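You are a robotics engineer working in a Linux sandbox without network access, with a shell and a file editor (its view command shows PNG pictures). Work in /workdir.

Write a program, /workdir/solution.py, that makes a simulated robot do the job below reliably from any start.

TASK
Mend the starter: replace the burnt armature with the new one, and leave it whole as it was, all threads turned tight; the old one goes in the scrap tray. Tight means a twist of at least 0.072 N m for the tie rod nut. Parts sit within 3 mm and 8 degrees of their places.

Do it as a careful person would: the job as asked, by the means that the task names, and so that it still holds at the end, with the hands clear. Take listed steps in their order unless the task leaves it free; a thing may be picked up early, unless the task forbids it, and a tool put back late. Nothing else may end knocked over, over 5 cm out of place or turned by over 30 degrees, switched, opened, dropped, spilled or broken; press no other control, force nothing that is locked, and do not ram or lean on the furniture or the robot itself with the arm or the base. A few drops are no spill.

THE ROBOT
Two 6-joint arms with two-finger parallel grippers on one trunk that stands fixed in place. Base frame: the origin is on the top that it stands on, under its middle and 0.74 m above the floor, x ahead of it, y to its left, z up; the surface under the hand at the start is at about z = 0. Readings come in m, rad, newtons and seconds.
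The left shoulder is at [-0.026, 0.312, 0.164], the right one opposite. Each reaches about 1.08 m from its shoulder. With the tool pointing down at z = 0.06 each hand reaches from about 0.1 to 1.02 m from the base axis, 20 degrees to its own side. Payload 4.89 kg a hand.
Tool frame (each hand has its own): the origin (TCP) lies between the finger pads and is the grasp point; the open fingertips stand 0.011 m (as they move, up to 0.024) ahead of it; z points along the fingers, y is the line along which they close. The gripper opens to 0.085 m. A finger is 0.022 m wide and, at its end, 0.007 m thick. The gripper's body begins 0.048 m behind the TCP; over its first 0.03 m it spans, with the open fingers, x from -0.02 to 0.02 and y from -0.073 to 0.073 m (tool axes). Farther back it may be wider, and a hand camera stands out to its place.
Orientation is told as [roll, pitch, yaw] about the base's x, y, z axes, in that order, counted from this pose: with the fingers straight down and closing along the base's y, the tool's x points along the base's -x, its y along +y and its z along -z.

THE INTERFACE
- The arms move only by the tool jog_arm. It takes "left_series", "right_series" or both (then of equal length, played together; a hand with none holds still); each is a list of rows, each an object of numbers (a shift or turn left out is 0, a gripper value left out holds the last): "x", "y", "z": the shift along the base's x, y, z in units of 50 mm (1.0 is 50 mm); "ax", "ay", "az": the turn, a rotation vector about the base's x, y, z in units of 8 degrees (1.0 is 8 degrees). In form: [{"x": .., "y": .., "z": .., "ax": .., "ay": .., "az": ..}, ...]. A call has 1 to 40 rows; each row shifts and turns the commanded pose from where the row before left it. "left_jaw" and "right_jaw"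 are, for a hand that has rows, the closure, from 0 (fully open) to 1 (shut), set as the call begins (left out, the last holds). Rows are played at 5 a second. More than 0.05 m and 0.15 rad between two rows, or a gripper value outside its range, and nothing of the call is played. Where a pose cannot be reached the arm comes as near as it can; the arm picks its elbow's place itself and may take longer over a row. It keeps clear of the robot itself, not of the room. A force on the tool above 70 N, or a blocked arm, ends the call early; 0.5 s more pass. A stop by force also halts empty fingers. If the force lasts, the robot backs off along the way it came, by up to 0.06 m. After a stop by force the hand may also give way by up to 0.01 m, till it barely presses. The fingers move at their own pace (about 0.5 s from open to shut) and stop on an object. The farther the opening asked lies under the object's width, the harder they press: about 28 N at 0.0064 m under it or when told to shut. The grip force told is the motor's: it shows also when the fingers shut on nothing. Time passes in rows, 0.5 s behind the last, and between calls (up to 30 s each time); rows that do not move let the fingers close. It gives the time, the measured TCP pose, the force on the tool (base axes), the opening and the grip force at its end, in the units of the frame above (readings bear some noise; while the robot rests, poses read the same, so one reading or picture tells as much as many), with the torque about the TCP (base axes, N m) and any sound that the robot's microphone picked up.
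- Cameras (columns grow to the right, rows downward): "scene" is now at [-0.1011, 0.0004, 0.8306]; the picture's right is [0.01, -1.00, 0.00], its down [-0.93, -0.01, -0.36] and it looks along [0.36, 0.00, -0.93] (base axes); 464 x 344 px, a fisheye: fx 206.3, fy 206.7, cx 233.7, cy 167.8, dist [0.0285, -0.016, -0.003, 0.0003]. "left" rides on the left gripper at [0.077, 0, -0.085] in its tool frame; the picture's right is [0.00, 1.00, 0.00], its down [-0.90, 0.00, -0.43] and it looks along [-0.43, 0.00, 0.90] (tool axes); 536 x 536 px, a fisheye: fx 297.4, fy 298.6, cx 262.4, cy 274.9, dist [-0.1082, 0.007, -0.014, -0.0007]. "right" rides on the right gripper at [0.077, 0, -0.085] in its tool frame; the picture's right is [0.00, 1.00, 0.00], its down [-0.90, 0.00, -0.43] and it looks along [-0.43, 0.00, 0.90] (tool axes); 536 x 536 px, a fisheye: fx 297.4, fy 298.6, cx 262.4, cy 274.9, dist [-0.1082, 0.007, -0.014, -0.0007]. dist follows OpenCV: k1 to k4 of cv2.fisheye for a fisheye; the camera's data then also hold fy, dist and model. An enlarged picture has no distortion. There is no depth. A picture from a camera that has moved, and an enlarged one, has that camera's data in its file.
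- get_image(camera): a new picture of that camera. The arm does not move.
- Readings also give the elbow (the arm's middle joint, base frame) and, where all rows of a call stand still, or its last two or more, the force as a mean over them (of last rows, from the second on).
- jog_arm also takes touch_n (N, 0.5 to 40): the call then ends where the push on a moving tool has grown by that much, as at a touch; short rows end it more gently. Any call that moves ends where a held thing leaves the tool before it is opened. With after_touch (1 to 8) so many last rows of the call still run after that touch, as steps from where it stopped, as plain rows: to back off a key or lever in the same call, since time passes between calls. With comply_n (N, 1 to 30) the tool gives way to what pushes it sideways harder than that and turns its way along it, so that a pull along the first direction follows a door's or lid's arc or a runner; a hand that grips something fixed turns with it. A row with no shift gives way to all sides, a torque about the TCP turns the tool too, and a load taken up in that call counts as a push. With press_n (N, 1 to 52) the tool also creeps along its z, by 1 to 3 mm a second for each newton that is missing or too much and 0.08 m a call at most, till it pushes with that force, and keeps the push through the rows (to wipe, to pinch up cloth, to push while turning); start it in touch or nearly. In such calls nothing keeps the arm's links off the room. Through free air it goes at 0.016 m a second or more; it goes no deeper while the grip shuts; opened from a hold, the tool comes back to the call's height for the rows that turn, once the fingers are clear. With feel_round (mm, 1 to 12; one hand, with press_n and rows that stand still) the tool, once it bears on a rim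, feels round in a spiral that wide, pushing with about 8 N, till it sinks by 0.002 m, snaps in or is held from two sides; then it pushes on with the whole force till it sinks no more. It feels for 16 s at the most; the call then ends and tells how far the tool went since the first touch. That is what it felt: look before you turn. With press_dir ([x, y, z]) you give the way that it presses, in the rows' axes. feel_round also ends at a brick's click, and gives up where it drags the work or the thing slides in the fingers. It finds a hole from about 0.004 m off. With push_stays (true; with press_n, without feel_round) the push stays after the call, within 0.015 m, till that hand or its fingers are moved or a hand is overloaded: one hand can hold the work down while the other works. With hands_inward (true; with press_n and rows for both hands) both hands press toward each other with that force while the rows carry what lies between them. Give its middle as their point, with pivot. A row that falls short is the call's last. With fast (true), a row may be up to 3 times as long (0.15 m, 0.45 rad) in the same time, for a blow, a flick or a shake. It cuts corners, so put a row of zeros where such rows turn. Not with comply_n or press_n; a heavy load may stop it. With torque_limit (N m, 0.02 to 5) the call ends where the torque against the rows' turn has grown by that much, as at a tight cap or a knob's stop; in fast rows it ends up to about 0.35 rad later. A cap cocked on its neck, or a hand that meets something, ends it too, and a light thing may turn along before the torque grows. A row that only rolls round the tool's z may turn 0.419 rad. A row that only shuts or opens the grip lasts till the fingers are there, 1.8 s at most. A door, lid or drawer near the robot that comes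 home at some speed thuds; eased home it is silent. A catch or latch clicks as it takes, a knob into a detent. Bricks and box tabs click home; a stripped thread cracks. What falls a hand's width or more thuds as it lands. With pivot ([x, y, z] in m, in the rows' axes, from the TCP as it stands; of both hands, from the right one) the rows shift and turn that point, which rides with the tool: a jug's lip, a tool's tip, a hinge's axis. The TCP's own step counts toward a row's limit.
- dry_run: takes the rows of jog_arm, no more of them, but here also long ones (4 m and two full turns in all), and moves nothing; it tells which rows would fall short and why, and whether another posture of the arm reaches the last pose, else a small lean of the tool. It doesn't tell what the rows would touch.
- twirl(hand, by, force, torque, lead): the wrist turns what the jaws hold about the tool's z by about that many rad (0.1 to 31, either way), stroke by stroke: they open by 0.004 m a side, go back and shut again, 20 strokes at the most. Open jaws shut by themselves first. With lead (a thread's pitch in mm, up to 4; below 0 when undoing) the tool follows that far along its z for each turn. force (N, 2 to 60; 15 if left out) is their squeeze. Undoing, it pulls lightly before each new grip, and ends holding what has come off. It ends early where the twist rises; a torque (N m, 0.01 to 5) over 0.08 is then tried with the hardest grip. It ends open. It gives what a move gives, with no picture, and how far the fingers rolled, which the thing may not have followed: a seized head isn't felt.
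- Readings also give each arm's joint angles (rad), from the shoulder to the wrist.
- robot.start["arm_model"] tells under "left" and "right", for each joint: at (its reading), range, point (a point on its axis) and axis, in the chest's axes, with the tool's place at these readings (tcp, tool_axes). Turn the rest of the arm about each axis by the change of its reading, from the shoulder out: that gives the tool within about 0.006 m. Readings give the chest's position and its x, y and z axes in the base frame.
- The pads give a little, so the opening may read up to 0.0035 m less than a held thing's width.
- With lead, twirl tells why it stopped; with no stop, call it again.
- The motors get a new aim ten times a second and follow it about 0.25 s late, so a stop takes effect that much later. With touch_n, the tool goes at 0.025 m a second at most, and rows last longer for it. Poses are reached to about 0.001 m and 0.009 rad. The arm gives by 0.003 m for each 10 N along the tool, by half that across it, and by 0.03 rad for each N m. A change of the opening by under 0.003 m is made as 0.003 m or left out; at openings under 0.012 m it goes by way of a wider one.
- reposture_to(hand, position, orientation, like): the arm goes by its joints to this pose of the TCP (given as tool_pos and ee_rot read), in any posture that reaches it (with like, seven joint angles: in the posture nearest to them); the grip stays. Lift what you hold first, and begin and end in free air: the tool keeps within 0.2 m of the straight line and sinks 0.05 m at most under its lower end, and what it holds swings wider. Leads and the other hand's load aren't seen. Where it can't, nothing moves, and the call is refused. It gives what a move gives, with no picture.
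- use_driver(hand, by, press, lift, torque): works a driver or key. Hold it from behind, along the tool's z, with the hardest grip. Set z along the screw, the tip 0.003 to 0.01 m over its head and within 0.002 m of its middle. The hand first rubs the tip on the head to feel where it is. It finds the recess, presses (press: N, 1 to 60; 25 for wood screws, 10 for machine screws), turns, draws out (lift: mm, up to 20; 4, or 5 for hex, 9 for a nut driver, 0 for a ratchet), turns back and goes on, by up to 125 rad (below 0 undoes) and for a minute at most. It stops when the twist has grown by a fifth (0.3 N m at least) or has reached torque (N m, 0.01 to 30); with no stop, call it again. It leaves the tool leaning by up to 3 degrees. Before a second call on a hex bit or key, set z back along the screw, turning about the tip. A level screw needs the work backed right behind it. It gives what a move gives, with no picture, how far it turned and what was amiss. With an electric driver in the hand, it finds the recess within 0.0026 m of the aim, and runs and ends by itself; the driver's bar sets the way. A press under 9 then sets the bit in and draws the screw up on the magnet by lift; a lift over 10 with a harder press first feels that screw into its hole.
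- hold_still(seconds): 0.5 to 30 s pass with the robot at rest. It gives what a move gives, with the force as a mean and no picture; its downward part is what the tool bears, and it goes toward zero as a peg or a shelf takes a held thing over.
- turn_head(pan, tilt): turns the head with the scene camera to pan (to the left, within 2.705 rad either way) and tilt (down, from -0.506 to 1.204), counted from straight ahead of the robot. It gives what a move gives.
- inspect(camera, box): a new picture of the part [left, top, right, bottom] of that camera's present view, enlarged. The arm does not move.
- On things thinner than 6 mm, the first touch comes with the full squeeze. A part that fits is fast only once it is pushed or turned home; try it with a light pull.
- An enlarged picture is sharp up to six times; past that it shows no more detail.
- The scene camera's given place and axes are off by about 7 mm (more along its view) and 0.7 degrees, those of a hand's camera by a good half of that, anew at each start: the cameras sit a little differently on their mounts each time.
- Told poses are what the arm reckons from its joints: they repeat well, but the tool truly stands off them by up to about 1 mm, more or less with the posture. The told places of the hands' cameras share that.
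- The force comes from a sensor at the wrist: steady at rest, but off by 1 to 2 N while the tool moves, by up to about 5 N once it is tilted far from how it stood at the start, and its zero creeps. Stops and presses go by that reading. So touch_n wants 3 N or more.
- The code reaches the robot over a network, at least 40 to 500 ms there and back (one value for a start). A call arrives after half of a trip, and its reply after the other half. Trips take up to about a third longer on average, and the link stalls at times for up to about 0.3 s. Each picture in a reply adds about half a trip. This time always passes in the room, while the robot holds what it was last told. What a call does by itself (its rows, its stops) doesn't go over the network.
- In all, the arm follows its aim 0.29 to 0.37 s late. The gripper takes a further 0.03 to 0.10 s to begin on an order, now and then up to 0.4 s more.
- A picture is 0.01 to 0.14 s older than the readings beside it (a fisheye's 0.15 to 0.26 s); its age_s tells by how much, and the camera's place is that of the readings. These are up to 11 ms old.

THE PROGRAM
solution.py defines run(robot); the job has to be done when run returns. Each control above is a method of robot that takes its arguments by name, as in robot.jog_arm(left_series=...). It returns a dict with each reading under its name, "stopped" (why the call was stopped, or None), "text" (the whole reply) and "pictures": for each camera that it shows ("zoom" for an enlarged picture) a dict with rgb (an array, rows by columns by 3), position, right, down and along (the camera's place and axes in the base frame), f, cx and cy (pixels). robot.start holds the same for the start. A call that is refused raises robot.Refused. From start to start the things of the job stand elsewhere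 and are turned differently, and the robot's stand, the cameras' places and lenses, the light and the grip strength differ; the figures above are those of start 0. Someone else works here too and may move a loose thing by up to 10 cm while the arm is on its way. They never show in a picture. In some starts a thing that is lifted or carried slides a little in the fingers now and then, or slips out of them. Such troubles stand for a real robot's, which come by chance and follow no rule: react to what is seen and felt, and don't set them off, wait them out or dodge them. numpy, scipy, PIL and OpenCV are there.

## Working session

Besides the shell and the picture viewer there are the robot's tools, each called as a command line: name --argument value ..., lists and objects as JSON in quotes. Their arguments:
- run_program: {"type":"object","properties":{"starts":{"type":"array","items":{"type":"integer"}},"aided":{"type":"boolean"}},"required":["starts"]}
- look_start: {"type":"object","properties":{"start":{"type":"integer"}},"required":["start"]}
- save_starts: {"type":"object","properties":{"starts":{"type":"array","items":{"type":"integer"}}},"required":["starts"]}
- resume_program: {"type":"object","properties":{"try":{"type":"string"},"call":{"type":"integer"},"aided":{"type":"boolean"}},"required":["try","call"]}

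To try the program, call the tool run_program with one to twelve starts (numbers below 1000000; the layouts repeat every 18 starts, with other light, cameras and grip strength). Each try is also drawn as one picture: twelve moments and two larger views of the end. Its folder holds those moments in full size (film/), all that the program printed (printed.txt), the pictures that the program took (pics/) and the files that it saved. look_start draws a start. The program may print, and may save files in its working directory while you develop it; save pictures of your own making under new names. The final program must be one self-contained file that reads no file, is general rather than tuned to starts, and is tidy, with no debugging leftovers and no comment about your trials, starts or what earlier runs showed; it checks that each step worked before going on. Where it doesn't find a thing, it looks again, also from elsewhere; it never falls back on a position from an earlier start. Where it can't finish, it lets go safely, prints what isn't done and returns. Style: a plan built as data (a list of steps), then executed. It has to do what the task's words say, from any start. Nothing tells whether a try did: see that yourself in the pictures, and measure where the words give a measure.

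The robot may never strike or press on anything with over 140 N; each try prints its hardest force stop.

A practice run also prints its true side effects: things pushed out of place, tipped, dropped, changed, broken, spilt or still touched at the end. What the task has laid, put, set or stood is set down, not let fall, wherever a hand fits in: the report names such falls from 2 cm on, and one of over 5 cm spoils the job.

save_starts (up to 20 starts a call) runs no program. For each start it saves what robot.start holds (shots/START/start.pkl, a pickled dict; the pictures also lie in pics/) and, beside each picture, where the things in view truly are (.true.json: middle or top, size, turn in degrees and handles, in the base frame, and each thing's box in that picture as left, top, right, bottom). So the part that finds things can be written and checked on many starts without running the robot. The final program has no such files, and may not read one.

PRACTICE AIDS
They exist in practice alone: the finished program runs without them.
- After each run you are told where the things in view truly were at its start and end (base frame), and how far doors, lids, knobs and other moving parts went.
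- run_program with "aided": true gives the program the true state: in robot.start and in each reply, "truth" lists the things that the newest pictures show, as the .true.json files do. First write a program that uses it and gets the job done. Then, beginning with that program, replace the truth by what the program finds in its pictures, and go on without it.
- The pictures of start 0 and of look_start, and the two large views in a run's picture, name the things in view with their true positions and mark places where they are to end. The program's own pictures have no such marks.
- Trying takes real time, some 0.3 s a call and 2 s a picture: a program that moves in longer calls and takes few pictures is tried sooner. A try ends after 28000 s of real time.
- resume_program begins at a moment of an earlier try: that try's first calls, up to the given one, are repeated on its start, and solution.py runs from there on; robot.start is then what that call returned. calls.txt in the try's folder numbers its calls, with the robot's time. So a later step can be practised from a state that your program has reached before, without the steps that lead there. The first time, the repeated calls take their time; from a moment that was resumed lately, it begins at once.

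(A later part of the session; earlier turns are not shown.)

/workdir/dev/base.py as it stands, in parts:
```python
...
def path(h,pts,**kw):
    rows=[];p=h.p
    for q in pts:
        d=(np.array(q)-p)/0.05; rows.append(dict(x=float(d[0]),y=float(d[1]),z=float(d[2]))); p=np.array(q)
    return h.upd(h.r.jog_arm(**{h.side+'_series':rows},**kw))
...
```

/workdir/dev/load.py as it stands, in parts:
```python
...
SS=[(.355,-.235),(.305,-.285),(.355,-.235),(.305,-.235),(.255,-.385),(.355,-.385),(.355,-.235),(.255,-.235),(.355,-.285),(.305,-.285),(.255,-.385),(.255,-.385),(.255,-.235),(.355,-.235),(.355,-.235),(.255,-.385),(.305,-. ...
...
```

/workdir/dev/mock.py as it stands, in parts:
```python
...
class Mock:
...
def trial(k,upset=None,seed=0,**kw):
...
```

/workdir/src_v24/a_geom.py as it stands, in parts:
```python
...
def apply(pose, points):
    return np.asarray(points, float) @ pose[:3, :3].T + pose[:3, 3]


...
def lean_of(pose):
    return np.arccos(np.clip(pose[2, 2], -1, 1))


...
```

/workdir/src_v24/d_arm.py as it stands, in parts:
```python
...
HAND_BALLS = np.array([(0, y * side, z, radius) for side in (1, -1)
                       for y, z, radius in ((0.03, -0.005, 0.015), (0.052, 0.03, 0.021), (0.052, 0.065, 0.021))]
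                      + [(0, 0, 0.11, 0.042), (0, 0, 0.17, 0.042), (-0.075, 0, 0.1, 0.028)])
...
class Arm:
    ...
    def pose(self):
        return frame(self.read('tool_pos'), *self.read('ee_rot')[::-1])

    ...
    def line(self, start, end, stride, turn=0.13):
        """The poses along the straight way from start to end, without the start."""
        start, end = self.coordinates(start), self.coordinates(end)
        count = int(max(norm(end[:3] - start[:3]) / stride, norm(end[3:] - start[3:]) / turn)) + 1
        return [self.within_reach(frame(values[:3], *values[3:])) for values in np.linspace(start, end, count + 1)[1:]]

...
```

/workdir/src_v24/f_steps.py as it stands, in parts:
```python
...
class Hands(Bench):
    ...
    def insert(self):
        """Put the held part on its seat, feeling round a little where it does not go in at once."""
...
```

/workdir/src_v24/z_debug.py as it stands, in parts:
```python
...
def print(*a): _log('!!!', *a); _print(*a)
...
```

View /tmp/b.png

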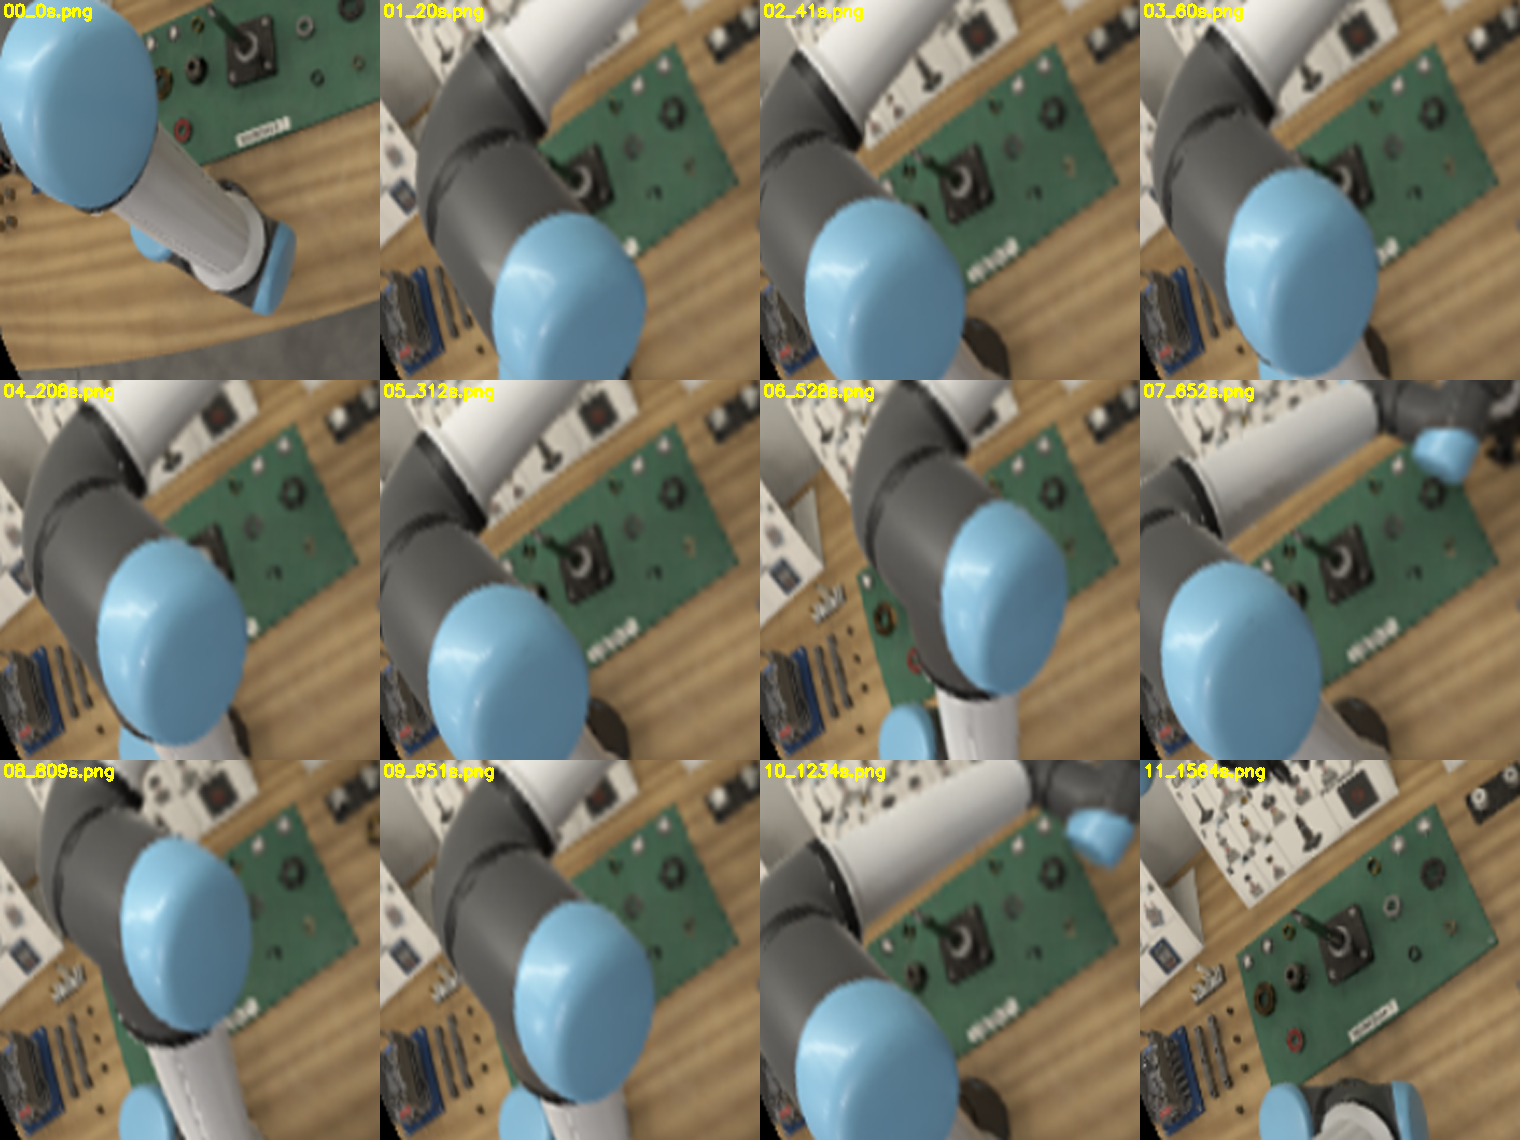

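```bash
cd /workdir; grep -h -o '"name": "gearbox mainshaft"[^}]*' shots/*/pics/*.true.json | cut -c1-220 | sort | uniq -c | sort -rn | head -5; grep -c . runs/032_start135/calls.txt; cat > /tmp/ms.py <<'E'
import sys; sys.path.insert(0,'/workdir/dev')
import mock, load as L
from load import *
# least gap between the left arm's links and the mainshaft, per step, over every row that is played
jog=mock.Mock.jog_arm; worst={}
def jog_arm(s,touch_n=None,**k):
    sd='left' if 'left_series' in k else 'right'; p=s.pose[sd].copy(); r=jog(s,touch_n,**k); arm=s.job.arms[sd=='right']
    M=np.add(SS[s.k],(.01,.585))
    for q in (arm.line(p,s.pose[sd],.02,.1) if sd=='left' else []):
        links=arm.links(q)
        if links is None: continue
        balls=np.vstack([*links,np.c_[apply(q,HAND_BALLS[:,:3]),HAND_BALLS[:,3]]])
        g=np.hypot((norm(balls[:,:2]-M,axis=1)-.012).clip(0),(balls[:,2]-.208).clip(0))-balls[:,3]
        if g.min()<worst.get(s.step,(9,))[0]: worst[s.step]=(round(float(g.min())*1e3),int(g.argmin()//8),q[:3,3].round(2).tolist(),round(np.degrees(lean_of(q))))
    return r
def ja(s,touch_n=None,**k):
    for st in list(worst):
        if abs(worst[st][0])>=1: worst[st]=(worst[st][0]/1e3,*worst[st][1:])
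    r=jog_arm(s,touch_n,**k)
    for st in list(worst):
        if abs(worst[st][0])>=1: worst[st]=(worst[st][0]/1e3,*worst[st][1:])
    return r
log=[]
def jog2(s,touch_n=None,**k):
    sd='left' if 'left_series' in k else 'right'; p=s.pose[sd].copy(); r=jog(s,touch_n,**k); arm=s.job.arms[0]; M=np.add(SS[s.k],(.01,.585))
    for q in (arm.line(p,s.pose[sd],.02,.1) if sd=='left' else []):
        links=arm.links(q)
        if links is not None:
            balls=np.vstack([*links,np.c_[apply(q,HAND_BALLS[:,:3]),HAND_BALLS[:,3]]])
            g=np.hypot((norm(balls[:,:2]-M,axis=1)-.012).clip(0),(balls[:,2]-.208).clip(0))-balls[:,3]
            log.append((round(float(g.min())*1e3),int(g.argmin()//8),s.step,q[:3,3].round(2).tolist(),round(np.degrees(lean_of(q)))))
    return r
mock.Mock.jog_arm=jog2
for k in map(int,sys.argv[1:]):
    log.clear(); mock.trial(k); w={}
    for e in sorted(log): w.setdefault(e[2],e)
    print('  GAP',k,sorted(w.values())[:3],flush=True)
E
(OMP_NUM_THREADS=1 python3 /tmp/ms.py 9 0 7 > /tmp/a.txt 2>&1 & OMP_NUM_THREADS=1 python3 /tmp/ms.py 1 8 11 > /tmp/b.txt 2>&1; wait); cat /tmp/a.txt /tmp/b.txt | grep -v "is tight" | cut -c1-260
```

```text
      1 "name": "gearbox mainshaft", "centre": [0.315, 0.15, 0.104], "size": [0.104, 0.104, 0.184], "yaw": -90.0, "tilt": 0, "foot_top_z": [0.012, 0.196], "box": [86, 238, 132, 274]
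      1 "name": "gearbox mainshaft", "centre": [0.315, 0.15, 0.104], "size": [0.104, 0.104, 0.184], "yaw": -90.0, "tilt": 0, "foot_top_z": [0.012, 0.196], "box": [77, 291, 133, 336]
      1 "name": "gearbox mainshaft", "centre": [0.315, 0.15, 0.104], "size": [0.104, 0.104, 0.184], "yaw": -90.0, "tilt": 0, "foot_top_z": [0.012, 0.196], "box": [526, 276, 546, 319]
      1 "name": "gearbox mainshaft", "centre": [0.315, 0.15, 0.104], "size": [0.104, 0.104, 0.184], "yaw": -90.0, "tilt": 0, "foot_top_z": [0.012, 0.196], "box": [524, 265, 537, 285]
      1 "name": "gearbox mainshaft", "centre": [0.315, 0.15, 0.104], "size": [0.104, 0.104, 0.184], "yaw": -90.0, "tilt": 0, "foot_top_z": [0.012, 0.196], "box": [344, 77, 456, 158]
692
9 OK left real sim 1479 cpu 31 lean 0 tray room 20.0 lean 30-0 [(-0.03, 0.11), (-0.05, 0.14), (-0.12, 0.13), (-0.01, 0.19)] ['scrap tray'] 
  GAP 9 [(176, 3, ('fit', 'brush plate'), [0.3, -0.09, 0.02], 0), (176, 3, ('remove', 'brush plate'), [0.3, -0.09, 0.03], 0), (182, 2, ('fit', 'new armature'), [0.48, -0.31, 0.27], 0)]
0 OK left real sim 1505 cpu 32 lean 0 tray room 20.0 lean 30-0 [(-0.02, 0.11), (-0.05, 0.13), (-0.13, 0.12), (-0.04, 0.19)]  
  GAP 0 [(177, 4, ('fit', 'brush plate'), [0.31, -0.05, 0.02], 0), (177, 4, ('remove', 'brush plate'), [0.31, -0.05, 0.03], 0), (230, 6, ('survey',), [0.35, 0.15, 0.4], 0)]
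7 OK left real sim 1477 cpu 31 lean 0 tray room 20.0 lean 30-0 [(-0.02, 0.11), (-0.05, 0.13), (-0.0, 0.19), (-0.11, 0.14)]  
  GAP 7 [(145, 0, ('fit', 'brush plate'), [0.06, -0.15, 0.27], 0), (145, 0, ('fit', 'end cover'), [0.25, -0.22, 0.19], 0), (145, 0, ('fit', 'new armature'), [0.14, -0.32, 0.27], 0)]
1 OK left real sim 1495 cpu 32 lean 0 tray room 20.0 lean 30-0 [(-0.03, 0.11), (-0.05, 0.14), (-0.12, 0.13), (0.01, 0.17)]  
  GAP 1 [(189, 2, ('scrap', 'burnt armature'), [0.37, -0.42, 0.05], 0), (190, 3, ('fit', 'brush plate'), [0.31, -0.12, 0.02], 0), (190, 3, ('remove', 'brush plate'), [0.31, -0.12, 0.03], 0)]
8 OK left real sim 1544 cpu 32 lean 35 tray room 20.0 lean 30-0 [(-0.1, 0.02), (-0.14, 0.05), (-0.16, 0.12), (-0.13, 0.22)]  {('fit', 'new armature'): ('left', np.float64(-0.014), array([ 0.35, -0.14,  0.06]))}
  GAP 8 [(171, 4, ('fit', 'brush plate'), [0.23, -0.07, 0.02], 0), (171, 4, ('remove', 'brush plate'), [0.23, -0.07, 0.03], 0), (193, 3, ('fit', 'new armature'), [0.35, -0.14, 0.06], 55)]
11 OK left real sim 1637 cpu 30 lean 0 tray room 11.5 lean 42-24 [(0.01, 0.12), (0.03, 0.16), (0.14, 0.08), (-0.09, 0.1)]  
  GAP 11 [(105, 2, ('scrap', 'burnt armature'), [0.29, -0.56, 0.1], 42), (141, 2, ('fit', 'end cover'), [0.47, -0.32, 0.19], 0), (141, 2, ('remove', 'end cover'), [0.47, -0.32, 0.19], 0)]
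```

```bash
cd /workdir; wc -l solution.py; md5sum solution.py; python -m py_compile solution.py && echo compiles; grep -nE "open\(|pickle|truth|imwrite|imread|\.save\(|np\.load" solution.py | head; ls; ls -d */ | head -50
```

```text
1630 solution.py
c4bf9be70feb78d1ab1d0339d4a3e0f1  solution.py
compiles
__pycache__
build.sh
dev
pics
runs
shots
solution.py
src
src_v16
src_v17
src_v18
src_v19
src_v20
src_v21
src_v22
src_v23
src_v24
start0
__pycache__/
dev/
pics/
runs/
shots/
src/
src_v16/
src_v17/
src_v18/
src_v19/
src_v20/
src_v21/
src_v22/
src_v23/
src_v24/
start0/
```

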